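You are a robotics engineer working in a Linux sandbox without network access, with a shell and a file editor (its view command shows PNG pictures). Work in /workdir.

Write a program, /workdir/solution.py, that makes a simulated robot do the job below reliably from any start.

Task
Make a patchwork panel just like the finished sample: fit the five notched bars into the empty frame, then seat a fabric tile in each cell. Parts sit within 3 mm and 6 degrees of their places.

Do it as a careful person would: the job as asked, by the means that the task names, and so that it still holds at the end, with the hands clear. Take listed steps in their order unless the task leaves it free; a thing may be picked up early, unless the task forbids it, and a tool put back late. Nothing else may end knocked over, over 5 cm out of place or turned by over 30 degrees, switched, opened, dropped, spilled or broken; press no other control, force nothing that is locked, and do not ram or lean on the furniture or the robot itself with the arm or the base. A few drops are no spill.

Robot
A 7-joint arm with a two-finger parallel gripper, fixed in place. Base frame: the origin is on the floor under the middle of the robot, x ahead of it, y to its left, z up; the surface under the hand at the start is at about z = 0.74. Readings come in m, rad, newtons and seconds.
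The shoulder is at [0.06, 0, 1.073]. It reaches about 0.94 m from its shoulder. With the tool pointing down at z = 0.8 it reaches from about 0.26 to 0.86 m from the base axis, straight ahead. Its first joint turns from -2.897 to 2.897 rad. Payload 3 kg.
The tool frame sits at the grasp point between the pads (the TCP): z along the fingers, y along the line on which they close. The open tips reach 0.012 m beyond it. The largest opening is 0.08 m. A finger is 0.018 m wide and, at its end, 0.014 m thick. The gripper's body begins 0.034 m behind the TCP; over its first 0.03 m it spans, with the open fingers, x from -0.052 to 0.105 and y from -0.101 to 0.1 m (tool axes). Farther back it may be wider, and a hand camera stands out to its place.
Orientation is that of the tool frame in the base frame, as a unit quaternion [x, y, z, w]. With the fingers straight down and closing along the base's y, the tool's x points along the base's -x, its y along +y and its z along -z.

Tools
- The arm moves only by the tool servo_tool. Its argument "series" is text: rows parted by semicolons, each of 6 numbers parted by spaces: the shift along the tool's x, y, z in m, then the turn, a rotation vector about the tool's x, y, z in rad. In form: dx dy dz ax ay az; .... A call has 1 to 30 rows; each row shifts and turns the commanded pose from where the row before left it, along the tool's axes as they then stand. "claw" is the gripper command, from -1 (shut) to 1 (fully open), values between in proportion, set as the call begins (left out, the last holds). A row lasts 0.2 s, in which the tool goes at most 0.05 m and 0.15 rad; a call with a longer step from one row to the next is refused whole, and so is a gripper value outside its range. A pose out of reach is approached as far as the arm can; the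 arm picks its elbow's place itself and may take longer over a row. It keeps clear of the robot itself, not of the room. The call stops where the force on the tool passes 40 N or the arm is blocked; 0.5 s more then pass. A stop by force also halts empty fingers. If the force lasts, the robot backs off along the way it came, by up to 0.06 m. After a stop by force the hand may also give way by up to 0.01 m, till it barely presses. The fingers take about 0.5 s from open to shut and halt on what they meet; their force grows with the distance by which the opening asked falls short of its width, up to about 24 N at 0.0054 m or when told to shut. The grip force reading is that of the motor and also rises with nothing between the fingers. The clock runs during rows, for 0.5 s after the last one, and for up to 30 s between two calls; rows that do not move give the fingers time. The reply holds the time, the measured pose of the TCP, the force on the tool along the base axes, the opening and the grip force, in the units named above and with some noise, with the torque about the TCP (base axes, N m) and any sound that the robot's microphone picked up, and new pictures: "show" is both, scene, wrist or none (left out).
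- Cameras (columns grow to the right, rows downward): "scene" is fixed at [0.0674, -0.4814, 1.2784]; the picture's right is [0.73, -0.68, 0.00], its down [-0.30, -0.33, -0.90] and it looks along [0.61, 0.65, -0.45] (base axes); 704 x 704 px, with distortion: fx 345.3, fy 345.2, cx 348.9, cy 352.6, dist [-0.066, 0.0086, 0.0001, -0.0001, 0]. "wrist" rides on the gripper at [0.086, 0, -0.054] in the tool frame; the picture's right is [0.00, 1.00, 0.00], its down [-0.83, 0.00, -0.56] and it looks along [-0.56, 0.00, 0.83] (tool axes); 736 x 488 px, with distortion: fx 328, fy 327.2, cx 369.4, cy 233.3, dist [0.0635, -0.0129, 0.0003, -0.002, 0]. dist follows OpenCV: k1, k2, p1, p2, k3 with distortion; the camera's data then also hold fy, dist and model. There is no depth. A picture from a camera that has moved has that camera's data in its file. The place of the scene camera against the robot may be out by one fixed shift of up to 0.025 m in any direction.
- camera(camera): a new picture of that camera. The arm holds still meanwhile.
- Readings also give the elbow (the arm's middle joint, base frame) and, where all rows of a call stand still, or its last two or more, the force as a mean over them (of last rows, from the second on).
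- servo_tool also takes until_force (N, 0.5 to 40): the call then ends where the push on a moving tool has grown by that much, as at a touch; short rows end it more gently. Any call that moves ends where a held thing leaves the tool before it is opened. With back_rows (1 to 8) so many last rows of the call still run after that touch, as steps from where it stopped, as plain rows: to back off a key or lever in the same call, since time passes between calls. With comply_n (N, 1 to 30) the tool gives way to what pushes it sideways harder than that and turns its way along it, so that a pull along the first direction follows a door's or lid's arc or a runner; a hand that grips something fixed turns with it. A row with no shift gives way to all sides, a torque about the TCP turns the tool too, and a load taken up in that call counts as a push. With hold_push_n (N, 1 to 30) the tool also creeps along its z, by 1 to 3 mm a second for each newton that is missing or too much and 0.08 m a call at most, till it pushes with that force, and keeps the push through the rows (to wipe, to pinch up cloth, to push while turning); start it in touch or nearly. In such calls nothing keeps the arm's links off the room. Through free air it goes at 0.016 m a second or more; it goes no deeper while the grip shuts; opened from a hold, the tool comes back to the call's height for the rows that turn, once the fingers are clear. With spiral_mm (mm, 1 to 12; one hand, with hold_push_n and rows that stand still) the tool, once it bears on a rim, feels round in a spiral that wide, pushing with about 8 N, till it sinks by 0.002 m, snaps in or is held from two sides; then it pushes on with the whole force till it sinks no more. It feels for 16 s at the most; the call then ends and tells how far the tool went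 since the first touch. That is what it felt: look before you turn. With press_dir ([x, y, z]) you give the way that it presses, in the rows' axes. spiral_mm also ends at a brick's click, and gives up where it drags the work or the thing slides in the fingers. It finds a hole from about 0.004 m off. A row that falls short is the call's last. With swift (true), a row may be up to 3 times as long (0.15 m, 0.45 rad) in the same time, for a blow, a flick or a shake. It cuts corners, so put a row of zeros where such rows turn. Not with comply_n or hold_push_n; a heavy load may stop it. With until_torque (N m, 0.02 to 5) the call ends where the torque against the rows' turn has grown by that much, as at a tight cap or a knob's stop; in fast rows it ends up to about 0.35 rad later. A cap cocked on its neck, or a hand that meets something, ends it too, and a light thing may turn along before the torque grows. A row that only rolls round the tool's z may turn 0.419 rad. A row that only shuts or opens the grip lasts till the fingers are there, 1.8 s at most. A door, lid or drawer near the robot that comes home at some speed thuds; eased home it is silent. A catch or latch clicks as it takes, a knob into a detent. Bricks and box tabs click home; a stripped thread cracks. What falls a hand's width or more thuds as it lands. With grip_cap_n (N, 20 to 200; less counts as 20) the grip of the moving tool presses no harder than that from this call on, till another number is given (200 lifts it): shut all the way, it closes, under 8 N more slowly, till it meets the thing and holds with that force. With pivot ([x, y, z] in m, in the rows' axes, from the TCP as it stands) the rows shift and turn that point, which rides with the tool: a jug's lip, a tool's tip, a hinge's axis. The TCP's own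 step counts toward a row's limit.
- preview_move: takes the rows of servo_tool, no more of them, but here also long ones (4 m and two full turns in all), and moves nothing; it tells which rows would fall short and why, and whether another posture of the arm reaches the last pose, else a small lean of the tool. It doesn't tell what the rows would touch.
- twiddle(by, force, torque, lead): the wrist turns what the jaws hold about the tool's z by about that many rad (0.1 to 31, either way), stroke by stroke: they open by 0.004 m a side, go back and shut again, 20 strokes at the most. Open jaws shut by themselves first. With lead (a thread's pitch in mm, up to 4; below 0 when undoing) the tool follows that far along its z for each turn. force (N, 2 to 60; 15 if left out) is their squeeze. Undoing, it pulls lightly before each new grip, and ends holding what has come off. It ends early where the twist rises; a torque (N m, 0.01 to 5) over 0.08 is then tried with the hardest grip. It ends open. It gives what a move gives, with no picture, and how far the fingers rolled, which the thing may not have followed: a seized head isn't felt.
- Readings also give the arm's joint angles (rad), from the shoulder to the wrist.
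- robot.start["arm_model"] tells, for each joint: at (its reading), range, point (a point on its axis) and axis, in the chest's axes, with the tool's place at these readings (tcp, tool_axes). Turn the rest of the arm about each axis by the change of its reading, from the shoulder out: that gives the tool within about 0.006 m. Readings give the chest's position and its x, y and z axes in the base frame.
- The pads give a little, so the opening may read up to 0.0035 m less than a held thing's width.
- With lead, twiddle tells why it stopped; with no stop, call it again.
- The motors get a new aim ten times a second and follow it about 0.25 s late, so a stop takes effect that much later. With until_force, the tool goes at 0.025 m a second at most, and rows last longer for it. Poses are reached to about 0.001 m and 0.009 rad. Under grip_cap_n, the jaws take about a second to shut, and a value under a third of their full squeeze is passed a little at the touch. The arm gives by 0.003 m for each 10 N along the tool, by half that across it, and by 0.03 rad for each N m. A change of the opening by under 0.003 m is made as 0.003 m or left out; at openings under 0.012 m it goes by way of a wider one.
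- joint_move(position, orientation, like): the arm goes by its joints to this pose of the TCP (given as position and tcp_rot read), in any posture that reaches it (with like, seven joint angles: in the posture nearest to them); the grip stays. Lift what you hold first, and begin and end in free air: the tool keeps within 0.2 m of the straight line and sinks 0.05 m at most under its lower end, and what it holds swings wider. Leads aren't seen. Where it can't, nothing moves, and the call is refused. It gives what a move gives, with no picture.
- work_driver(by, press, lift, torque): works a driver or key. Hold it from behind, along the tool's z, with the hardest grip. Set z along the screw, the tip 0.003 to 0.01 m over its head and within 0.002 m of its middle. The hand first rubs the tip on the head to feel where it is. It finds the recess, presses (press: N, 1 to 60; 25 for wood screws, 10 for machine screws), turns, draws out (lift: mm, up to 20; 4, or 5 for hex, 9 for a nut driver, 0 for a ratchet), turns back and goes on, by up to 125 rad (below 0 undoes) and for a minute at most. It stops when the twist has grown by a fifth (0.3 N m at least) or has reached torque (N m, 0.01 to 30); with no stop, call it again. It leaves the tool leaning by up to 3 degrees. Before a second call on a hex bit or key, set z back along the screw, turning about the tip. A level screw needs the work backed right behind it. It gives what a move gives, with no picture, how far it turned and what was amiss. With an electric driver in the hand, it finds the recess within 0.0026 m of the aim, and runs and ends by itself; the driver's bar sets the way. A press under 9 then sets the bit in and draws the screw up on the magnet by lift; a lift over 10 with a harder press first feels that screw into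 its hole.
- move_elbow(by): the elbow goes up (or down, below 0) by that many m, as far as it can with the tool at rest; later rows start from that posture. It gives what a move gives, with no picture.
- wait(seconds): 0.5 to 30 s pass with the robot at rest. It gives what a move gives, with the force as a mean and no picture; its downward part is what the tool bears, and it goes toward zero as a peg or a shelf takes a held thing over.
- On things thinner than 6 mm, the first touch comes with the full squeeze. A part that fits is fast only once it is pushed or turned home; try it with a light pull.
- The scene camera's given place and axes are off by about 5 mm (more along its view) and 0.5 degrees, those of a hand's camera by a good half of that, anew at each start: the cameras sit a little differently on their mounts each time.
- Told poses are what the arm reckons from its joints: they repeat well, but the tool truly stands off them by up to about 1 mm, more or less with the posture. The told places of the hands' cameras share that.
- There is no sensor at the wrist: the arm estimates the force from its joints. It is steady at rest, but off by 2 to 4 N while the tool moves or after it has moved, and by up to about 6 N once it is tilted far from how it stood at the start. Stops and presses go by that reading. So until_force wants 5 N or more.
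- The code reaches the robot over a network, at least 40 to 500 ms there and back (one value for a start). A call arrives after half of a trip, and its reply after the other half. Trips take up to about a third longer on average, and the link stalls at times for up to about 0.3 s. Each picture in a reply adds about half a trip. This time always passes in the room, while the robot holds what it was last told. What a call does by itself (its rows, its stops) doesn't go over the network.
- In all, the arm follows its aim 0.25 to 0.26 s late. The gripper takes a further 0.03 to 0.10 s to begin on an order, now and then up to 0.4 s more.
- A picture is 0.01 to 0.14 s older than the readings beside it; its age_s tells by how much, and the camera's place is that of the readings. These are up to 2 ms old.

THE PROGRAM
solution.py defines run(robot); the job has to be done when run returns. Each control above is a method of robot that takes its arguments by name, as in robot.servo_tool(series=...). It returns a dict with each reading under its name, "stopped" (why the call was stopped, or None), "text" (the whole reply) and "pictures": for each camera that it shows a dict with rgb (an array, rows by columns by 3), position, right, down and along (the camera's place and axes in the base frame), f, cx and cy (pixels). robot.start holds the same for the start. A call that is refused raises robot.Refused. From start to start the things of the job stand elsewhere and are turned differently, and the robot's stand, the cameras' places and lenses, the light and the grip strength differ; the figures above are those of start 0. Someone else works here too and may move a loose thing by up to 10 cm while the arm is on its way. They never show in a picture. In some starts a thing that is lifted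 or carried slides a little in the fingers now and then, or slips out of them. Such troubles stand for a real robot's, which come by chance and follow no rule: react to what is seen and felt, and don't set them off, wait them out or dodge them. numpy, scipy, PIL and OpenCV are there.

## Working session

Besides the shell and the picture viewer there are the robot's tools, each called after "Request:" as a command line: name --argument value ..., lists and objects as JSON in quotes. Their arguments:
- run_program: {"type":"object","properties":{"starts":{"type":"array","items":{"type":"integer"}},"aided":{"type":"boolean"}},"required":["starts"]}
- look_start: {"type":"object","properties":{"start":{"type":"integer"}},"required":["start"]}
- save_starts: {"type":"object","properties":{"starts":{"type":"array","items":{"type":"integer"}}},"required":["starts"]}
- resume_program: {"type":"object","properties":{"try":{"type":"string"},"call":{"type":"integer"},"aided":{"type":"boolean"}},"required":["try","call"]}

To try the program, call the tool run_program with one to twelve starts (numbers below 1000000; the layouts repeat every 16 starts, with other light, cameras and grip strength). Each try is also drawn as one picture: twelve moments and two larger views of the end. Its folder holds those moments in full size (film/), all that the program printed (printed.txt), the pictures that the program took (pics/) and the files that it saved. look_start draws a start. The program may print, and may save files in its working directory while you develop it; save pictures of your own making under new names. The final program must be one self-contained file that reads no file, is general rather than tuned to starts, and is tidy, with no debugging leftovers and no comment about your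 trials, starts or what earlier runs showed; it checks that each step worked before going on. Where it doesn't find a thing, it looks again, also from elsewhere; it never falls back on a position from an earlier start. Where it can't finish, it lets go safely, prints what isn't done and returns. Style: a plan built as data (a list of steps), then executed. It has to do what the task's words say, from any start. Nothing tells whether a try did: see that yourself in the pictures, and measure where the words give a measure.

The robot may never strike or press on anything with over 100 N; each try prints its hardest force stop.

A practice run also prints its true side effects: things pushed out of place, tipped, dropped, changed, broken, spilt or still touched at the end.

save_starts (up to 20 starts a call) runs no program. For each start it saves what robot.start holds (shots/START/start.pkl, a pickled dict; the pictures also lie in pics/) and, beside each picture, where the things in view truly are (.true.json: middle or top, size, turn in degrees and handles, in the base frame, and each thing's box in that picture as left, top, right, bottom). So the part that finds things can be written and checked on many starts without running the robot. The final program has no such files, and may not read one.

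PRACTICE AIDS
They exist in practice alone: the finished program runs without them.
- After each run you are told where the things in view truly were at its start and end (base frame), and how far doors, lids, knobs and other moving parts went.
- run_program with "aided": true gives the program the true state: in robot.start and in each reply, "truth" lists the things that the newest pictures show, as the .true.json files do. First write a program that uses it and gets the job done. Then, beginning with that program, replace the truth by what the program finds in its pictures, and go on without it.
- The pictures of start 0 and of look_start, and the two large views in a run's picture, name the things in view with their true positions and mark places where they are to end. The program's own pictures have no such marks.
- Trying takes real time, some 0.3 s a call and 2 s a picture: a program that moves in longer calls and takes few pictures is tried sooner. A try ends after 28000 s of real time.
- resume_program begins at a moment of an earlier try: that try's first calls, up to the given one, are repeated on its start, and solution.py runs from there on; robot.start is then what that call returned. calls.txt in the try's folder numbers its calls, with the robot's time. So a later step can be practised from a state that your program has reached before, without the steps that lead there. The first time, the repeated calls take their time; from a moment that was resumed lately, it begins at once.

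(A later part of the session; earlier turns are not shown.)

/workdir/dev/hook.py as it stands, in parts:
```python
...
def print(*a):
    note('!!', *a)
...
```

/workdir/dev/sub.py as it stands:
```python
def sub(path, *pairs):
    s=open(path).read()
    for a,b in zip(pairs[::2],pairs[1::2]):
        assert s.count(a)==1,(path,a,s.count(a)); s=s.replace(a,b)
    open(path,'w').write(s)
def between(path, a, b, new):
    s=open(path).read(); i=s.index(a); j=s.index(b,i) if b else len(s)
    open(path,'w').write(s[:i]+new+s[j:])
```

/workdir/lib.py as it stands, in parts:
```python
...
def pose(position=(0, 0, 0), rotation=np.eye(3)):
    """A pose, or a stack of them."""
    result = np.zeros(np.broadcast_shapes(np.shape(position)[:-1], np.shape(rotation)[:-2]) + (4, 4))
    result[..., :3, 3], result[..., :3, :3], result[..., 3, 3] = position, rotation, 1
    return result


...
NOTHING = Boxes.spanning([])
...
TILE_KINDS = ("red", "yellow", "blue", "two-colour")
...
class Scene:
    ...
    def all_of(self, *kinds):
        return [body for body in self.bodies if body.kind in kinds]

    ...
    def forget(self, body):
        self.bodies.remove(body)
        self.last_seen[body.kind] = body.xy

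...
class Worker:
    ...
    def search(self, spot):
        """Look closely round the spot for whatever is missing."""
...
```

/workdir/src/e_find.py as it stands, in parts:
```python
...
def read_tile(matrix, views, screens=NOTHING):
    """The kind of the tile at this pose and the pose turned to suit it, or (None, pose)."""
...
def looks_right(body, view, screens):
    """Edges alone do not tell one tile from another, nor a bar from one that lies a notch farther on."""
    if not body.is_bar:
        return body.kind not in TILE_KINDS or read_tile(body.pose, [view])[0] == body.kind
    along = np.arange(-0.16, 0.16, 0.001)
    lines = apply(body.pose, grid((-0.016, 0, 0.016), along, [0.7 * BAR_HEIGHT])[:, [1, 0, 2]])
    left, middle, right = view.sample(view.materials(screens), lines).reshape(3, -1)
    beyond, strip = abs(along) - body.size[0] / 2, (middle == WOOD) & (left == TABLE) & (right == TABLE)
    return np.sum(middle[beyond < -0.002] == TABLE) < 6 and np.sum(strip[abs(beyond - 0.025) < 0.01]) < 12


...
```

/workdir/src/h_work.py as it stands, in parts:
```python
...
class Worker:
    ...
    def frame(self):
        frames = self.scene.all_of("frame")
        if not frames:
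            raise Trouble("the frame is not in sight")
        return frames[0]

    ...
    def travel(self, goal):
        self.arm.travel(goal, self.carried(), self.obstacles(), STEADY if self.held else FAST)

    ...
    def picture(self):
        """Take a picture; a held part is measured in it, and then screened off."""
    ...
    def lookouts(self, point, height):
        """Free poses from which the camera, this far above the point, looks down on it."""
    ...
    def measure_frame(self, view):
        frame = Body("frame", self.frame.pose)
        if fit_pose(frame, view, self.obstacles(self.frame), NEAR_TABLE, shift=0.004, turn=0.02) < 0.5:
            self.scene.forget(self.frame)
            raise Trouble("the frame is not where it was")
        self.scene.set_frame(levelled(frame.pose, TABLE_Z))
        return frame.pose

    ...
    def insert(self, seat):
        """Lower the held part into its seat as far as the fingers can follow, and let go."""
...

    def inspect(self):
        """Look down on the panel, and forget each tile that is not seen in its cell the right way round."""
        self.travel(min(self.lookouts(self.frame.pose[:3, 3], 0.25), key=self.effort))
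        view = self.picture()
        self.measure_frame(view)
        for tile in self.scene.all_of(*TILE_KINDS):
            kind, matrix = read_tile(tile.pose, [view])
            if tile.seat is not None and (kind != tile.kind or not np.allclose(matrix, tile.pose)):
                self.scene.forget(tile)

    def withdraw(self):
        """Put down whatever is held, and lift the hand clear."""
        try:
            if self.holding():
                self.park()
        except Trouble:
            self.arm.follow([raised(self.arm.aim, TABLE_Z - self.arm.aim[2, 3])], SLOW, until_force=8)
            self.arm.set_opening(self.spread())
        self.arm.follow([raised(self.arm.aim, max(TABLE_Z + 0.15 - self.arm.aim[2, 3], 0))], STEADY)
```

View /tmp/a.png

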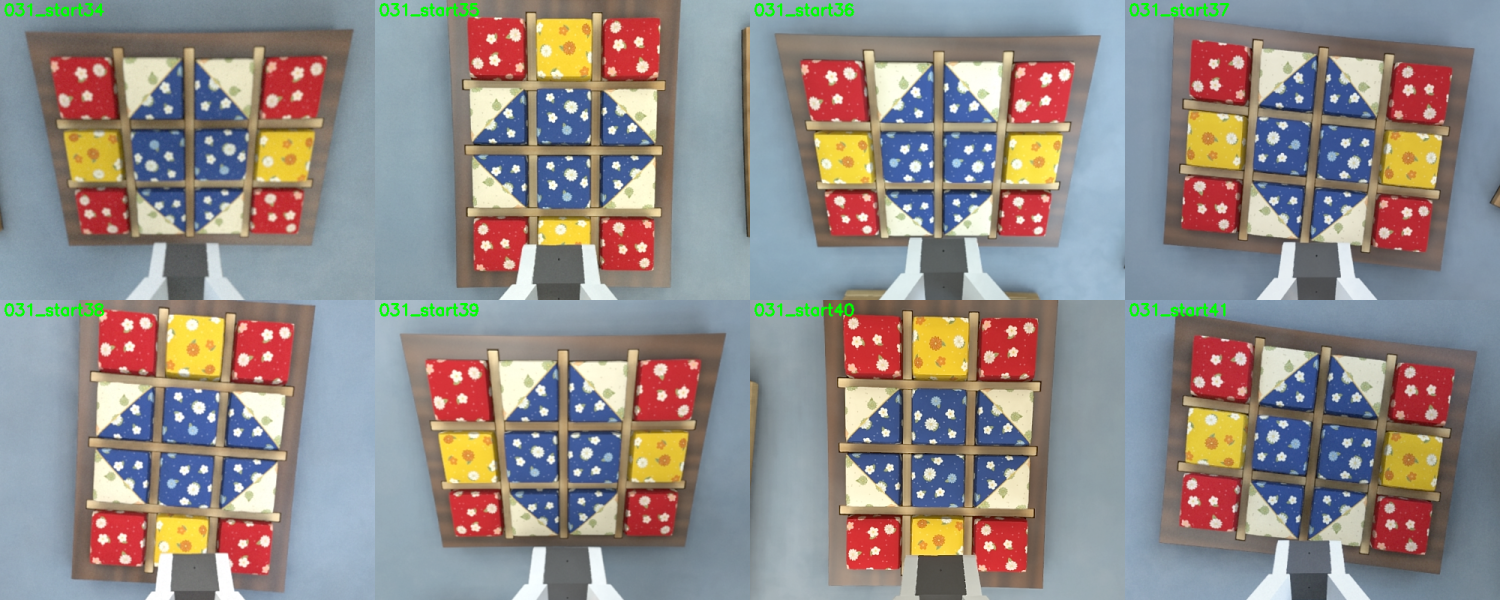

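```bash
cd /workdir; for s in 35 38 40; do tail -22 runs/031_start$s/trace.txt | cut -c1-120 | grep -v -E "take_stock|add_any_part [a-z]"; echo; done | head -64
```

```text
 561  forget yellow(0.749 0.109 0.750 -0)
 561  search
 571   add_any_part -> yellow(0.750 0.109 0.748 -91) astray True
 571 fit yellow
 571  press yellow(0.749 0.109 0.750 -90)
 574   STOP stopped in row 13: touch [-2.2, 0.8, 0.0] 0.0
 575 inspect
 577  forget yellow(0.749 0.109 0.750 -90)
 577  search
 587   add_any_part -> yellow(0.750 0.109 0.749 179 tilt4) astray True
 587 fit yellow
 587  press yellow(0.749 0.109 0.750 180)
 590   STOP stopped in row 13: touch [-1.9, 1.9, -0.1] 0.0
 591 inspect
 593  forget yellow(0.749 0.109 0.750 180)
 593 !! Stopped: the panel does not match the sample. Not done: yellow tile in row 2, column 4.
 593 withdraw
 594 END clock 980.7 cpu 59

 524  forget yellow(0.651 0.026 0.750 -4)
 524  search
 534   add_any_part -> yellow(0.651 0.026 0.749 86) astray True
 534 fit yellow
 534  press yellow(0.651 0.026 0.750 86)
 537   STOP stopped in row 13: touch [-0.7, 0.6, 0.7] 0.0
 538 inspect
 540  forget yellow(0.651 0.026 0.750 86)
 540  search
 550   add_any_part -> yellow(0.652 0.026 0.748 176 tilt3) astray True
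 550 fit yellow
 550  press yellow(0.651 0.026 0.750 176)
 553   STOP stopped in row 13: touch [-1.6, -0.3, 1.1] 0.0
 554 inspect
 556  forget yellow(0.651 0.026 0.750 176)
 556 !! Stopped: the panel does not match the sample. Not done: yellow tile in row 2, column 4.
 556 withdraw
 557 END clock 962.1 cpu 85

 524  forget yellow(0.635 0.029 0.750 -1)
 524  search
 534   add_any_part -> yellow(0.636 0.029 0.747 -2 tilt3) astray True
 534 fit yellow
 534  press yellow(0.635 0.029 0.750 -1)
 537   STOP stopped in row 13: touch [-1.5, -1.3, 3.2] 0.0
 538 inspect
 540  forget yellow(0.636 0.028 0.750 -1)
 540  search
 550   add_any_part -> yellow(0.636 0.028 0.748 178) astray True
 550 fit yellow
 550  press yellow(0.636 0.028 0.750 179)
 553   STOP stopped in row 13: touch [-1.7, -3.2, 3.5] 0.0
 554 inspect
 556  forget yellow(0.635 0.028 0.750 179)
 556 !! Stopped: the panel does not match the sample. Not done: yellow tile in row 2, column 1.
 556 withdraw
 557 END clock 907.2 cpu 55
```

```bash
cd /workdir; python3 - <<'E'
import sys; sys.path.insert(0,'dev')
from sub import *
between('src/h_work.py','    def inspect(','    def withdraw','''    def inspect(self):
        """Look down on the panel, and forget each tile that no view shows in its cell the right way round."""
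        doubtful = [tile for tile in self.scene.all_of(*TILE_KINDS) if tile.seat is not None]
        for tool in sorted(self.lookouts(self.frame.pose[:3, 3], 0.26), key=self.effort)[:15:5]:
            if doubtful:
                self.travel(tool)
                view = self.picture()
                self.measure_frame(view)
                doubtful = [tile for tile in doubtful if not looks_right(tile, view, NOTHING)]
        for tile in doubtful:
            self.scene.forget(tile)

''')
sub('src/e_find.py','''    if not body.is_bar:
        return body.kind not in TILE_KINDS or read_tile(body.pose, [view])[0] == body.kind
''','''    if body.kind in TILE_KINDS:
        kind, matrix = read_tile(body.pose, [view])
        return kind == body.kind and np.allclose(matrix, body.pose)
    if not body.is_bar:
        return True
''')
E
f() { awk -v a=$2 -v b=$3 '$1>=a && $1<=b' runs/031_start$1/trace.txt | cut -c1-150 | grep -v -E "take_stock|add_any_part [a-z]|recover| fit "; echo; }; f 35 484 530; f 39 30 100; f 38 46 100
```

```text
 485   sight -> 0.86 0.79 [-2.1 0.5 16.2 | -2 -34 -0] hand [-5.3 0.9 -2.4 | -0 -50 1] F[0.1, -0.2, -2.1]
 487   sight -> 0.84 0.74 [-2.7 0.1 17.8 | 1 -45 -1] hand [-6.7 1.0 -1.8 | -0 -80 2] F[-4.7, 1.2, 0.1]
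 489    STOP stopped in row 5: touch [-0.9, 1.6, 1.1] 0.0468
 489   lower -> 7.7
 491   sight -> 0.60 0.75 [0.3 0.1 18.2 | 2 -20 -8] hand [-5.8 0.9 -2.0 | -0 -80 3] F[0.2, 1.2, 1.4]
 492    STOP stopped in row 4: touch [0.4, 0.4, -1.9] 0.0468
 493    STOP stopped in row 3: touch [-1.7, -0.6, -0.2] 0.0468
 493   lower -> 5.8
 495   sight -> 0.59 0.71 [-1.7 0.1 18.8 | 8 -160 1] hand [-7.5 1.5 0.1 | -1 -211 4] F[-0.9, 2.5, -3.5]
 496   STOP stopped in row 8: touch [-2.2, 2.0, 2.7] 0.0468
 497 !! blue tile in row 2, column 2: the arm was stopped: stopped in row 8: the force on the tool changed by as much as was asked; the commanded pose
 497  park
 501    STOP stopped in row 9: touch [-1.6, 1.0, -0.3] 0.0468
 502    STOP stopped in row 2: touch [-1.5, 1.9, 0.1] 0.0468
 502   lower -> 2.3
 502   let_go 0.06
 505  pick blue(0.460 0.105 0.740 -0) grip([ 0.  0. 26.] o64 ypr[0. 0. 0.])
 515   measure_held -> 0.97 w47.0 [0.2 0.2 -0.2 | 0 -8 0]
 515  insert
 517   sight -> 0.95 0.83 [-2.3 1.4 41.7 | 1 -0 -2] hand [-0.4 0.1 0.3 | -0 6 -0] F[-2.5, 1.3, -2.0]
 519   sight -> 0.90 0.77 [0.8 0.1 16.9 | -0 1 0] hand [-0.4 0.2 0.3 | -0 6 -0] F[-0.5, 1.4, -1.6]
 521   sight -> 0.86 0.76 [0.7 0.1 16.8 | -0 1 -0] hand [-0.4 0.2 0.3 | -0 6 -0] F[-0.6, 1.3, -1.8]
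 523   sight -> 0.95 0.73 [-0.6 -0.3 16.8 | -0 -0 -1] hand [-0.4 0.2 0.3 | -0 4 -0] F[-1.1, 1.9, -0.8]
 525   lower -> 0.7
 525   let_go 0.05
 528  press blue(0.634 0.110 0.750 -0)

  38   measure_held -> 0.91 w7.4 [-0.6 0.3 -0.2 | -0 -1 -0]
  38  insert
  40   sight -> 0.97 0.92 [0.5 -0.6 40.2 | -1 2 5] hand [-0.1 0.0 0.0 | -0 1 0] F[-1.0, 0.3, 1.3]
  42   sight -> 0.99 0.93 [-0.5 0.7 16.6 | -1 -0 4] hand [-0.1 0.0 0.1 | -0 1 0] F[-0.2, -1.0, 0.7]
  44   sight -> 0.99 0.93 [0.3 0.2 16.5 | -1 -1 -5] hand [-0.1 0.0 0.0 | -0 1 0] F[-0.9, -0.7, 0.3]
  46   sight -> 1.00 0.92 [0.3 0.2 16.5 | -1 -0 -5] hand [-0.1 0.0 0.1 | -0 1 0] F[-0.9, -0.7, 0.3]
  48    STOP stopped in row 6: touch [-0.9, -0.6, 1.9] 0.0074
  49    STOP stopped in row 6: touch [-0.9, -0.4, 1.3] 0.0074
  50    STOP stopped in row 4: touch [-1.1, -0.2, 1.6] 0.0074
  50   lower -> 7.5
  50   let_go 0.02
  53  press long(0.606 0.091 0.750 90)
  56   STOP stopped in row 9: touch [0.3, 0.0, 0.3] 0.0
  57    STOP stopped in row 3: touch [-0.6, 0.5, 2.0] 0.0
  57   lower -> 13.0
  59   forget long(0.606 0.091 0.750 90)
  59 !! long bar 1: the part is not seated: it is 8 mm off in height
  59   search
  69    add_any_part -> long(0.607 0.091 0.758 -89 tilt3) astray True
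  69  move_aside long(0.607 0.091 0.758 -89 tilt3)
  69   pick long(0.607 0.091 0.758 -89 tilt3) grip([ 1. -1. 14.] o25 ypr[-0. -0. -0.])
  82    measure_held -> 0.98 w7.4 [-1.0 0.2 0.4 | -0 -8 -4]
  82   park
  86     STOP stopped in row 7: touch [-0.3, -0.5, 1.0] 0.0074
  87    lower -> 2.5
  87    let_go 0.02
  90    forget long(0.535 -0.295 0.740 -89)
  90     search
 100      add_any_part -> long(0.532 -0.296 0.740 -89) astray False
 100  pick long(0.532 -0.296 0.740 -89) grip([ 0.  0. 15.] o24 ypr[0. 0. 0.])

  47   STOP stopped in row 13: touch [-0.7, -0.6, 1.5] 0.0
  48  move_aside long(0.858 0.365 0.740 -74)
  48  make_room long(0.858 0.365 0.740 -74)
  48  forget long(0.858 0.365 0.740 -74)
  48 !! long bar 2: the part cannot be taken where it lies
  48   search
  59    add_any_part -> long(0.859 0.366 0.740 -74) astray False
  59  move_aside long(0.859 0.366 0.740 -74)
  59   pick long(0.859 0.366 0.740 -74) grip([ 94. -24.  19.] o80 ypr[146. -25.  -3.])
  63 !! long bar 2: there is no room for the fingers
  63  move_aside long(0.859 0.366 0.740 -74)
  63   pick long(0.859 0.366 0.740 -74) grip([ 95. -24.  19.] o80 ypr[145. -25.  -3.])
  66 !! long bar 2: there is no room for the fingers
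  66  move_aside long(0.859 0.366 0.740 -74)
  66   pick long(0.859 0.366 0.740 -74) grip([ 92. -22.  19.] o80 ypr[143. -26.  -3.])
  77    measure_held -> 1.00 w7.3 [-4.5 -0.1 0.3 | 0 10 -1]
  77   park
  82     STOP stopped in row 9: touch [-0.3, 0.5, 0.1] 0.0073
  83     STOP stopped in row 1: touch [0.0, 0.8, -0.9] 0.0073
  83    lower -> 1.7
  83    let_go 0.02
  86  pick long(0.560 0.380 0.740 -112) grip([ 0.  0. 15.] o24 ypr[180.   0.   0.])
  95   measure_held -> 0.95 w7.8 [0.4 -0.3 -0.7 | 0 -6 3]
  95  insert
  97   sight -> 0.99 1.00 [0.6 -0.1 38.8 | -7 -2 3] hand [0.2 -0.0 -0.0 | 0 -0 -1] F[-0.3, 1.2, -0.2]
  99   sight -> 0.99 0.90 [0.4 -0.6 17.2 | -3 4 -5] hand [0.2 -0.0 -0.0 | 0 -0 -1] F[-0.2, -1.0, -0.8]
```

```bash
cd /workdir; python3 - <<'E'
import glob,re,collections
low=collections.defaultdict(list); its=collections.Counter(); last=[]
for d in sorted(glob.glob('runs/02[0-9]_*')+glob.glob('runs/03*')):
    try: T=open(d+'/trace.txt').read().split('\n')
    except: continue
    kind=None; n=0; ins=False
    for k,l in enumerate(T):
        m=re.search(r' pick ([a-z-]+)',l)
        if m: kind='bar' if m[1] in('long','short') else 'tile'; ins=False
        if l.endswith(' insert'): ins=True; n=0
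        if ' park' in l or ' press' in l: ins=False
        if ins and 'sight' in l: n+=1
        if ins and 'lower ->' in l:
            low[kind].append(float(l.split()[-1])); its[kind,n]+=1; n=0
            if float(l.split()[-1])>2: print(d[5:],kind,l.strip(),'|',T[k+1].split()[1],'|',[x for x in T[k:k+12] if '!!' in x][:1])
print(sorted(its.items()))
E
```

```text
020_start23 bar 90   lower -> 14.0 | sight | []
020_start23 bar 123   lower -> 9.1 | sight | []
020_start23 bar 133   lower -> 3.6 | let_go | []
020_start23 tile 392   lower -> 3.9 | sight | []
020_start24 bar 44   lower -> 6.7 | let_go | []
020_start25 bar 163   lower -> 13.5 | sight | []
021_start18 bar 64   lower -> 4.5 | let_go | ['  73 !! long bar 1: the part is not seated: it is 5 mm off in height']
025_start30 bar 162   lower -> 7.8 | let_go | [' 181 !! short bar 2: the arm was stopped: chaos']
027_start23 bar 101   lower -> 7.0 | let_go | []
027_start24 bar 305   lower -> 6.4 | let_go | [' 330 !! short bar 1: the arm was stopped: chaos']
027_start26 bar 155   lower -> 11.0 | sight | []
027_start26 bar 165   lower -> 2.5 | let_go | [' 190 !! short bar 3: the arm was stopped: chaos']
027_start27 bar 150   lower -> 6.1 | let_go | []
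027_start27 bar 427   lower -> 8.5 | let_go | []
027_start27 bar 1438   lower -> 6.9 | let_go | ['1447 !! short bar 3: the part is not seated: it is 7 mm off in height']
028_start27 bar 308   lower -> 9.4 | sight | []
029_start17 bar 141   lower -> 7.6 | let_go | []
029_start31 bar 74   lower -> 5.6 | let_go | []
030_start16 tile 396   lower -> 4.0 | sight | []
030_start16 tile 401   lower -> 4.0 | sight | []
030_start16 tile 431   lower -> 3.3 | sight | []
030_start24 bar 49   lower -> 13.6 | sight | []
030_start24 bar 55   lower -> 13.6 | sight | []
030_start24 tile 433   lower -> 4.4 | sight | []
030_start27 bar 255   lower -> 8.4 | let_go | []
031_start34 bar 98   lower -> 13.4 | sight | []
031_start34 tile 201   lower -> 3.3 | sight | []
031_start35 tile 489   lower -> 7.7 | sight | [" 497 !! blue tile in row 2, column 2: the arm was stopped: stopped in row 8: the force on the tool changed by as much as was asked; the commanded pose now lies on the row's line, as far along as the tool got"]
031_start35 tile 493   lower -> 5.8 | sight | [" 497 !! blue tile in row 2, column 2: the arm was stopped: stopped in row 8: the force on the tool changed by as much as was asked; the commanded pose now lies on the row's line, as far along as the tool got"]
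031_start36 tile 213   lower -> 4.2 | sight | []
031_start36 tile 241   lower -> 5.9 | sight | []
031_start36 tile 247   lower -> 6.4 | sight | []
031_start36 tile 253   lower -> 6.2 | sight | []
031_start36 tile 447   lower -> 4.3 | sight | []
031_start37 tile 435   lower -> 8.2 | sight | []
031_start37 tile 472   lower -> 4.0 | sight | []
031_start39 bar 50   lower -> 7.5 | let_go | ['  59 !! long bar 1: the part is not seated: it is 8 mm off in height']
031_start41 tile 420   lower -> 3.5 | sight | []
[(('bar', 2), 81), (('bar', 3), 44), (('bar', 4), 85), (('tile', 1), 6), (('tile', 2), 129), (('tile', 3), 94), (('tile', 4), 123)]
```

```bash
cd /workdir && ls && wc -l src/*.py && cat dev/build.sh && cat src/a_core.py src/b_shapes.py
```

```text
bak
crop.py
dev
lib.py
pics
runs
shots
solution.py
src
start0
summ.py
  168 src/a_core.py
  208 src/b_shapes.py
   99 src/c_view.py
  147 src/d_fit.py
  134 src/e_find.py
   86 src/e_stray.py
  147 src/e_table.py
  155 src/f_arm.py
  129 src/g_grips.py
  466 src/h_work.py
   58 src/i_plan.py
 1797 total
#!/bin/bash
# builds solution.py from src; "dev" appends the logging hooks; an extra file may follow
cd /workdir
cat src/*.py > lib.py
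cp lib.py solution.py
for f in "$@"; do cat $f >> solution.py; done
python3 -c "import ast;ast.parse(open('solution.py').read())"
"""Build a patchwork panel like the sample: five lattice bars, then twelve tiles.

The hand camera surveys the table, reads the sample and calibrates itself on
the frame.  The plan is a list of steps; each step finds its part afresh, picks
it up, measures it in the fingers, lines it up with its place and checks the
result.  Lengths are in metres, angles in radians, poses are 4 x 4 matrices.
"""
import itertools
from collections import Counter, namedtuple

import cv2
import numpy as np
from scipy.optimize import differential_evolution, least_squares
from scipy.spatial.transform import Rotation

# ---------------------------------------------------------------- dimensions

TABLE_Z = 0.74
PITCH = 0.0572
COLUMNS, ROWS = 4, 3
FRAME_LENGTH, FRAME_WIDTH, FRAME_HEIGHT = 0.2568, 0.1996, 0.024
FRAME_FLOOR = 0.010
OPENING_LENGTH, OPENING_WIDTH = 0.2208, 0.1636
SLOT_WIDTH, SLOT_DEPTH = 0.0088, 0.008
BAR_WIDTH, BAR_HEIGHT = 0.008, 0.014
BAR_LENGTH = {"long": 0.236, "short": 0.1788}
BAR_COUNT = {"long": ROWS - 1, "short": COLUMNS - 1}
TILE_SIDE, TILE_HEIGHT, TILE_CORNER, TILE_FOOT = 0.04775, 0.0245, 0.0017, 0.0014
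TILE_SHOULDER, TILE_BROW, TILE_BROW_SIDE = 0.0203, 0.0226, 0.0453
RACK_LENGTH, RACK_WIDTH, RACK_PLATE, RACK_PITCH, RACK_SEAT = 0.2, 0.15, 0.006, 0.04, 0.015
RAIL_INNER, RAIL_OUTER, RAIL_TOP = 0.052, 0.068, 0.0205
SAMPLE_SLOPE = np.radians(60)

QUARTER = np.pi / 2
UP = np.array([0.0, 0.0, 1.0])
CUBE_TURNS = Rotation.create_group("O").as_matrix().round()


class Trouble(Exception):
    """A step did not work out; the message says what was seen or felt."""


# ------------------------------------------------------------------ geometry

def pose(position=(0, 0, 0), rotation=np.eye(3)):
    """A pose, or a stack of them."""
    result = np.zeros(np.broadcast_shapes(np.shape(position)[:-1], np.shape(rotation)[:-2]) + (4, 4))
    result[..., :3, 3], result[..., :3, :3], result[..., 3, 3] = position, rotation, 1
    return result


def flat_pose(x, y, z, yaw=0.0):
    c, s = np.cos(yaw), np.sin(yaw)
    return np.array([[c, -s, 0, x], [s, c, 0, y], [0, 0, 1, z], [0, 0, 0, 1]], float)


def twist_pose(twist):
    """The pose for a shift (first three numbers) and a rotation vector."""
    return pose(twist[:3], Rotation.from_rotvec(twist[3:]).as_matrix())


def rolled(angle):
    return twist_pose(np.array([0, 0, 0, angle, 0, 0]))


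def pose_twist(matrix):
    return np.r_[matrix[:3, 3], Rotation.from_matrix(matrix[:3, :3]).as_rotvec()]


def inverse(matrix):
    return pose(-matrix[:3, :3].T @ matrix[:3, 3], matrix[:3, :3].T)


def apply(matrix, points):
    return np.asarray(points, float) @ matrix[:3, :3].T + matrix[:3, 3]


def yaw_of(matrix):
    return np.arctan2(matrix[1, 0], matrix[0, 0])


def levelled(matrix, z):
    return flat_pose(*matrix[:2, 3], z, yaw_of(matrix))


def tilt_of(matrix):
    return np.arccos(np.clip(matrix[2, 2], -1, 1))


def wrap(angle, period=2 * np.pi):
    return (angle + period / 2) % period - period / 2


def unit(vectors):
    return vectors / np.maximum(np.linalg.norm(vectors, axis=-1, keepdims=True), 1e-12)


def grid(*axes):
    return np.stack(np.meshgrid(*axes, indexing="ij"), -1).reshape(-1, len(axes))


class Boxes(namedtuple("Boxes", "centre axes half")):
    """Oriented boxes: centres (n, 3), axes as columns (n, 3, 3), half sizes (n, 3)."""

    @staticmethod
    def spanning(spans):
        """Boxes from rows of (x0, x1, y0, y1, z0, z1)."""
        spans = np.array(spans, float).reshape(-1, 3, 2)
        return Boxes(spans.mean(2), np.tile(np.eye(3), (len(spans), 1, 1)),
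                     abs(spans[..., 1] - spans[..., 0]) / 2)

    @staticmethod
    def joined(groups):
        return Boxes(*(np.concatenate(field) for field in zip(Boxes.spanning([]), *groups)))

    def moved(self, matrix):
        return Boxes(apply(matrix, self.centre), matrix[:3, :3] @ self.axes, self.half)

    def grown(self, margin):
        return Boxes(self.centre, self.axes, self.half + margin)

    def chosen(self, which):
        return Boxes(self.centre[which], self.axes[which], self.half[which])

    def near(self, point, distance):
        return self.chosen(np.linalg.norm(self.centre - point, axis=1) < distance + np.linalg.norm(self.half, axis=1))

    def lattice(self, count=2):
        """For each box, count ** 3 points that fill it; by default its corners."""
        steps = grid(*[np.linspace(-1, 1, count)] * 3)
        return self.centre[:, None] + np.einsum("nij,nkj->nki", self.axes, steps * self.half[:, None])

    def distances(self, points):
        """How far each point is outside of the nearest box (below 0: inside)."""
        result = np.full(len(points), np.inf)
        for centre, axes, half in zip(*self):
            excess = abs((points - centre) @ axes) - half
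            result = np.minimum(result, np.linalg.norm(np.maximum(excess, 0), axis=1) + np.minimum(excess.max(1), 0))
        return result

    def hide(self, eye, points):
        """Which points have a box between them and the eye."""
        hidden = np.zeros(len(points), bool)
        for centre, axes, half in zip(*self):
            start, ray = (eye - centre) @ axes, (points - eye) @ axes + 1e-12
            first, second = (-half - start) / ray, (half - start) / ray
            enter, leave = np.minimum(first, second).max(1), np.maximum(first, second).min(1)
            hidden |= (enter < leave) & (enter < 1) & (leave > 0)
        return hidden

    def gaps(self, other):
        """Separation of every pair of boxes (below 0: overlap), by separating axes."""
        offset = other.centre[None] - self.centre[:, None]
        result = (np.linalg.norm(offset, axis=2) - np.linalg.norm(self.half, axis=1)[:, None]
                  - np.linalg.norm(other.half, axis=1)[None])
        i, j = np.nonzero(result < 0.03)
        a, b = self.axes[i].transpose(0, 2, 1), other.axes[j].transpose(0, 2, 1)
        crossed = unit(np.cross(a[:, :, None], b[:, None]).reshape(-1, 9, 3))
        lines = np.concatenate([a, b, crossed], 1)
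        apart = (abs(lines @ offset[i, j, :, None]) - abs(lines @ self.axes[i]) @ self.half[i, :, None]
                 - abs(lines @ other.axes[j]) @ other.half[j, :, None])[..., 0]
        result[i, j] = np.where(lines.any(2), apart, -1).max(1)
        return result


NOTHING = Boxes.spanning([])


# -------------------------------------------------------------------- shapes

class Shape:
    """Boxes (for collisions and occlusion) and sampled edges (for fitting).

    An edge is (start, end, normal of one face, normal of the other face).
    The samples of short edges weigh more, as they alone fix a bar's ends.
    """

    def __init__(self, boxes, edges=(), spacing=0.004, rounding=0.0, outline_only=False):
        self.boxes, self.rounding, self.outline_only = boxes, rounding, outline_only
        rows, weights = [], []
        for start, end, first, second in (np.array(edge, float) for edge in edges):
            length = np.linalg.norm(end - start)
            count = max(5, round(length / spacing))
            inset = min(0.002 / length, 0.22)
            for share in np.linspace(inset, 1 - inset, count):
                rows.append([start + share * (end - start), unit(end - start), unit(first), unit(second)])
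                weights.append(5 / count)
        self.weight = np.array(weights) ** 0.7
        self.point, self.tangent, self.first, self.second = np.reshape(rows, (-1, 4, 3)).transpose(1, 0, 2)


def mirrored(edges, *axes):
    """The edges together with their mirror images in the given axes."""
    edges = np.array(edges, float)
    for axis in axes:
        edges = np.concatenate([edges, edges * np.where(np.arange(3) == axis, -1, 1)])
    return list(edges)


def lattice_lines(cells):
    """Where the bars run between so many cells."""
    return (np.arange(1, cells) - cells / 2) * PITCH


def stretches(length, gaps):
    """What is left of a line of this length between slots at the given places."""
    cuts = [-length / 2] + [gap + side * SLOT_WIDTH / 2 for gap in gaps for side in (-1, 1)] + [length / 2]
    return list(zip(cuts[::2], cuts[1::2]))


def frame_shape():
    """Origin on the table under the middle, x along the length."""
    def long_walls(length, width, inner_length, inner_width, cells):
        z, outer, inner = FRAME_HEIGHT, width / 2, inner_width / 2
        back, half = inner + SLOT_DEPTH, SLOT_WIDTH / 2
        edges = [((-length / 2, outer, z), (length / 2, outer, z), UP, (0, 1, 0))]
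        for a, b in stretches(inner_length, lattice_lines(cells)):
            edges.append(((a, inner, z), (b, inner, z), UP, (0, -1, 0)))
        for x in lattice_lines(cells):
            edges.append(((x - half, back, z), (x + half, back, z), UP, (0, -1, 0)))
            edges += [((x + s * half, inner, z), (x + s * half, back, z), UP, (-s, 0, 0)) for s in (-1, 1)]
        spans = [(-length / 2, length / 2, s * back, s * outer, 0, z) for s in (-1, 1)]
        spans += [(a, b, s * inner, s * back, 0, z)
                  for a, b in stretches(length, lattice_lines(cells)) for s in (-1, 1)]
        return np.array(mirrored(edges, 1)), np.array(spans)

    edges, spans = long_walls(FRAME_LENGTH, FRAME_WIDTH, OPENING_LENGTH, OPENING_WIDTH, COLUMNS)
    end_edges, end_spans = long_walls(FRAME_WIDTH, FRAME_LENGTH, OPENING_WIDTH, OPENING_LENGTH, ROWS)
    floor = (-FRAME_LENGTH / 2, FRAME_LENGTH / 2, -FRAME_WIDTH / 2, FRAME_WIDTH / 2, 0, FRAME_FLOOR)
    return Shape(Boxes.spanning([floor, *spans, *end_spans[:, [2, 3, 0, 1, 4, 5]]]),
                 [*edges, *end_edges[..., [1, 0, 2]]], spacing=0.004, rounding=0.0003)


def bar_shape(kind):
    """Origin under the middle, x along it; long bars are notched above, short ones below."""
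    length, y, z = BAR_LENGTH[kind], BAR_WIDTH / 2, BAR_HEIGHT
    whole = [(-length / 2, length / 2)]
    cut = stretches(length, lattice_lines(COLUMNS if kind == "long" else ROWS))
    upper, lower = (cut, whole) if kind == "long" else (whole, cut)
    edges = []
    for pieces, level, outer, facing in ((upper, z / 2, z, UP), (lower, z / 2, 0, -UP)):
        for a, b in pieces:
            edges += mirrored([((a, y, outer), (b, y, outer), facing, (0, 1, 0))], 1)
            for x, side in ((a, -1), (b, 1)):
                edges.append(((x, -y, outer), (x, y, outer), facing, (side, 0, 0)))
                edges += mirrored([((x, y, level), (x, y, outer), (side, 0, 0), (0, 1, 0))], 1)
    spans = [(a, b, -y, y, z / 2, z) for a, b in upper] + [(a, b, -y, y, 0, z / 2) for a, b in lower]
    return Shape(Boxes.spanning(spans), edges, spacing=0.003, rounding=0.0006)


def tile_shape():
    """Origin under the middle; the blue half of a two-colour tile lies toward (1, 1)."""
    side, top, low, high = TILE_SIDE / 2, TILE_BROW_SIDE / 2, TILE_SHOULDER, TILE_BROW
    bevel, flat = np.array([high - low, 0, side - top]), side - TILE_CORNER
    edges = np.array([((side, -flat, TILE_FOOT), (side, flat, TILE_FOOT), (1, 0, 0), -UP),
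                      ((side, -flat, low), (side, flat, low), (1, 0, 0), bevel),
                      ((top, -flat, high), (top, flat, high), bevel, UP),
                      *mirrored([((side, flat, 0), (side, flat, low), (1, 0, 0), (1, 1, 0))], 1)], float)
    turned = [edge @ flat_pose(0, 0, 0, k * QUARTER)[:3, :3].T for k in range(4) for edge in edges]
    return Shape(Boxes.spanning([(-side, side, -side, side, TILE_FOOT, low), (-0.018, 0.018, -0.018, 0.018, 0, TILE_HEIGHT)]),
                 turned, spacing=0.002, outline_only=True)


def rack_shape():
    """Origin on the table under the middle; the bars lie along x, across two toothed rails."""
    x, y, z = RACK_WIDTH / 2, RACK_LENGTH / 2, RACK_PLATE
    teeth = stretches(RACK_LENGTH, RACK_PITCH * np.arange(-2, 3))
    edges = [((x, -y, z), (x, y, z), UP, (1, 0, 0))]
    edges += mirrored([((0, y, z), (RAIL_INNER, y, z), UP, (0, 1, 0))], 1)
    edges += [((rail, a, RAIL_TOP), (rail, b, RAIL_TOP), UP, (side, 0, 0))
              for a, b in teeth for rail, side in ((RAIL_INNER, -1), (RAIL_OUTER, 1))]
    edges += mirrored([((RAIL_INNER, y, RAIL_TOP), (RAIL_OUTER, y, RAIL_TOP), UP, (0, 1, 0))], 1)
    spans = [(s * RAIL_INNER, s * RAIL_OUTER, a, b, 0, top)
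             for a, b, top in [(-y, y, RACK_SEAT), *((a, b, RAIL_TOP) for a, b in teeth)] for s in (-1, 1)]
    return Shape(Boxes.spanning([(-x, x, -y, y, 0, z), *spans]), mirrored(edges, 0), rounding=0.0005)


# The sample panel on its easel, whose origin is on the table under the middle
# of its front edge, with x toward the back.  The panel's y runs up the slope.
PANEL_ON_EASEL = (pose((0.094, 0, 0.096), Rotation.from_euler("y", -SAMPLE_SLOPE).as_matrix())
                  @ flat_pose(0, 0, 0, -QUARTER))


def easel_shape():
    x, y = FRAME_LENGTH / 2, FRAME_WIDTH / 2
    stand = Boxes.spanning([(0, 0.184, -0.12, 0.12, 0, 0.008), (0, 0.02, -0.12, 0.12, 0, 0.037),
                            (0.07, 0.184, -0.1, 0.1, 0, 0.05), (0.12, 0.16, -0.1, 0.1, 0, 0.14)])
    panel = Boxes.spanning([(-x, x, -y, y, 0, FRAME_HEIGHT), (-0.11, 0.11, -0.082, 0.082, 0, 0.035)])
    rim = mirrored([((0, y, FRAME_HEIGHT), (x, y, FRAME_HEIGHT), UP, (0, 1, 0)),
                    ((x, -y, FRAME_HEIGHT), (x, y, FRAME_HEIGHT), UP, (1, 0, 0))], 0)
    turn = PANEL_ON_EASEL[:3, :3].T
    edges = [(*apply(PANEL_ON_EASEL, edge[:2]), *(edge[2:] @ turn)) for edge in rim]
    edges.append(((0, -0.12, 0), (0, 0.12, 0), (-1, 0, 0), -UP))
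    return Shape(Boxes.joined([stand, panel.moved(PANEL_ON_EASEL)]), edges)


def finger_boxes(opening):
    """The fingers in the tool frame: tips first, then their shanks."""
    gap = opening / 2
    parts = [(0.009, 0, 0.014, -0.006, 0.012), (0.0105, 0.005, 0.02, -0.016, -0.006),
             (0.0105, 0.009, 0.0265, -0.036, -0.016)]
    return Boxes.spanning([(-x, x, s * (gap + inner), s * (gap + outer), low, high)
                           for x, inner, outer, low, high in parts for s in (-1, 1)])


HAND = Boxes.spanning([
    (-0.019, 0.019, -0.095, 0.095, -0.044, -0.034),  # underside of the palm
    (-0.025, 0.025, -0.103, 0.101, -0.07, -0.044),   # palm
    (-0.032, 0.032, -0.105, 0.101, -0.13, -0.07),    # back of the hand
    (-0.053, -0.02, -0.025, 0.025, -0.095, -0.04),   # block opposite the camera
    (0.07, 0.111, -0.018, 0.018, -0.082, -0.041),    # camera
    (0.02, 0.08, -0.008, 0.008, -0.105, -0.062),     # camera boom
    (-0.055, 0.055, -0.075, 0.095, -0.28, -0.13)])   # wrist

TILE_KINDS = ("red", "yellow", "blue", "two-colour")
PART_KINDS = (*BAR_LENGTH, *TILE_KINDS)
SHAPES = {"frame": frame_shape(), "rack": rack_shape(), "easel": easel_shape(),
          **{kind: bar_shape(kind) for kind in BAR_LENGTH}, **dict.fromkeys(TILE_KINDS, tile_shape())}


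class Body:
    """A thing on the table.  While it is held, its pose is in the tool frame."""

    def __init__(self, kind, matrix):
        self.kind, self.pose, self.held = kind, matrix, False
        self.seat = None  # its pose in the frame, once it is fitted
        self.is_astray = False  # it has fallen, and lies overturned or on something else

    @property
    def shape(self):
        return SHAPES[self.kind]

    @property
    def is_bar(self):
        return self.kind in BAR_LENGTH

    @property
    def size(self):
        return np.array((BAR_LENGTH[self.kind], BAR_WIDTH, BAR_HEIGHT) if self.is_bar else (TILE_SIDE, TILE_SIDE, TILE_HEIGHT))

    @property
    def middle(self):
        return pose(UP * self.size / 2)

    @property
    def is_racked(self):
        return self.is_bar and not self.held and abs(self.pose[2, 3] - TABLE_Z - RACK_SEAT) < 0.001

    @property
    def xy(self):
        return self.pose[:2, 3]

    def pose_in(self, view):
        return view.tool @ self.pose if self.held else self.pose


def boxes_of(bodies):
    return Boxes.joined([body.shape.boxes.moved(body.pose) for body in bodies if not body.held])


def misfit(part, actual, wanted):
    """How far the part's corners are off: sideways at the most, and the height of each."""
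    corners = part.shape.boxes.lattice().reshape(-1, 3)
    offsets = apply(actual, corners) - apply(wanted, corners)
    return np.hypot(offsets[:, 0], offsets[:, 1]).max(), offsets[:, 2]


def footings(part):
    """Poses under the middle of the part as it lies, seen from the part, with its size along their axes."""
    upward = (part.pose[:3, :3] @ CUBE_TURNS)[:, 2, 2]
    for turn in CUBE_TURNS[upward > upward.max() - 1e-9]:
        size = abs(turn.T) @ part.size
        if size[1] <= TILE_SIDE:
            yield part.middle @ pose(rotation=turn) @ pose(-UP * size / 2), size
```

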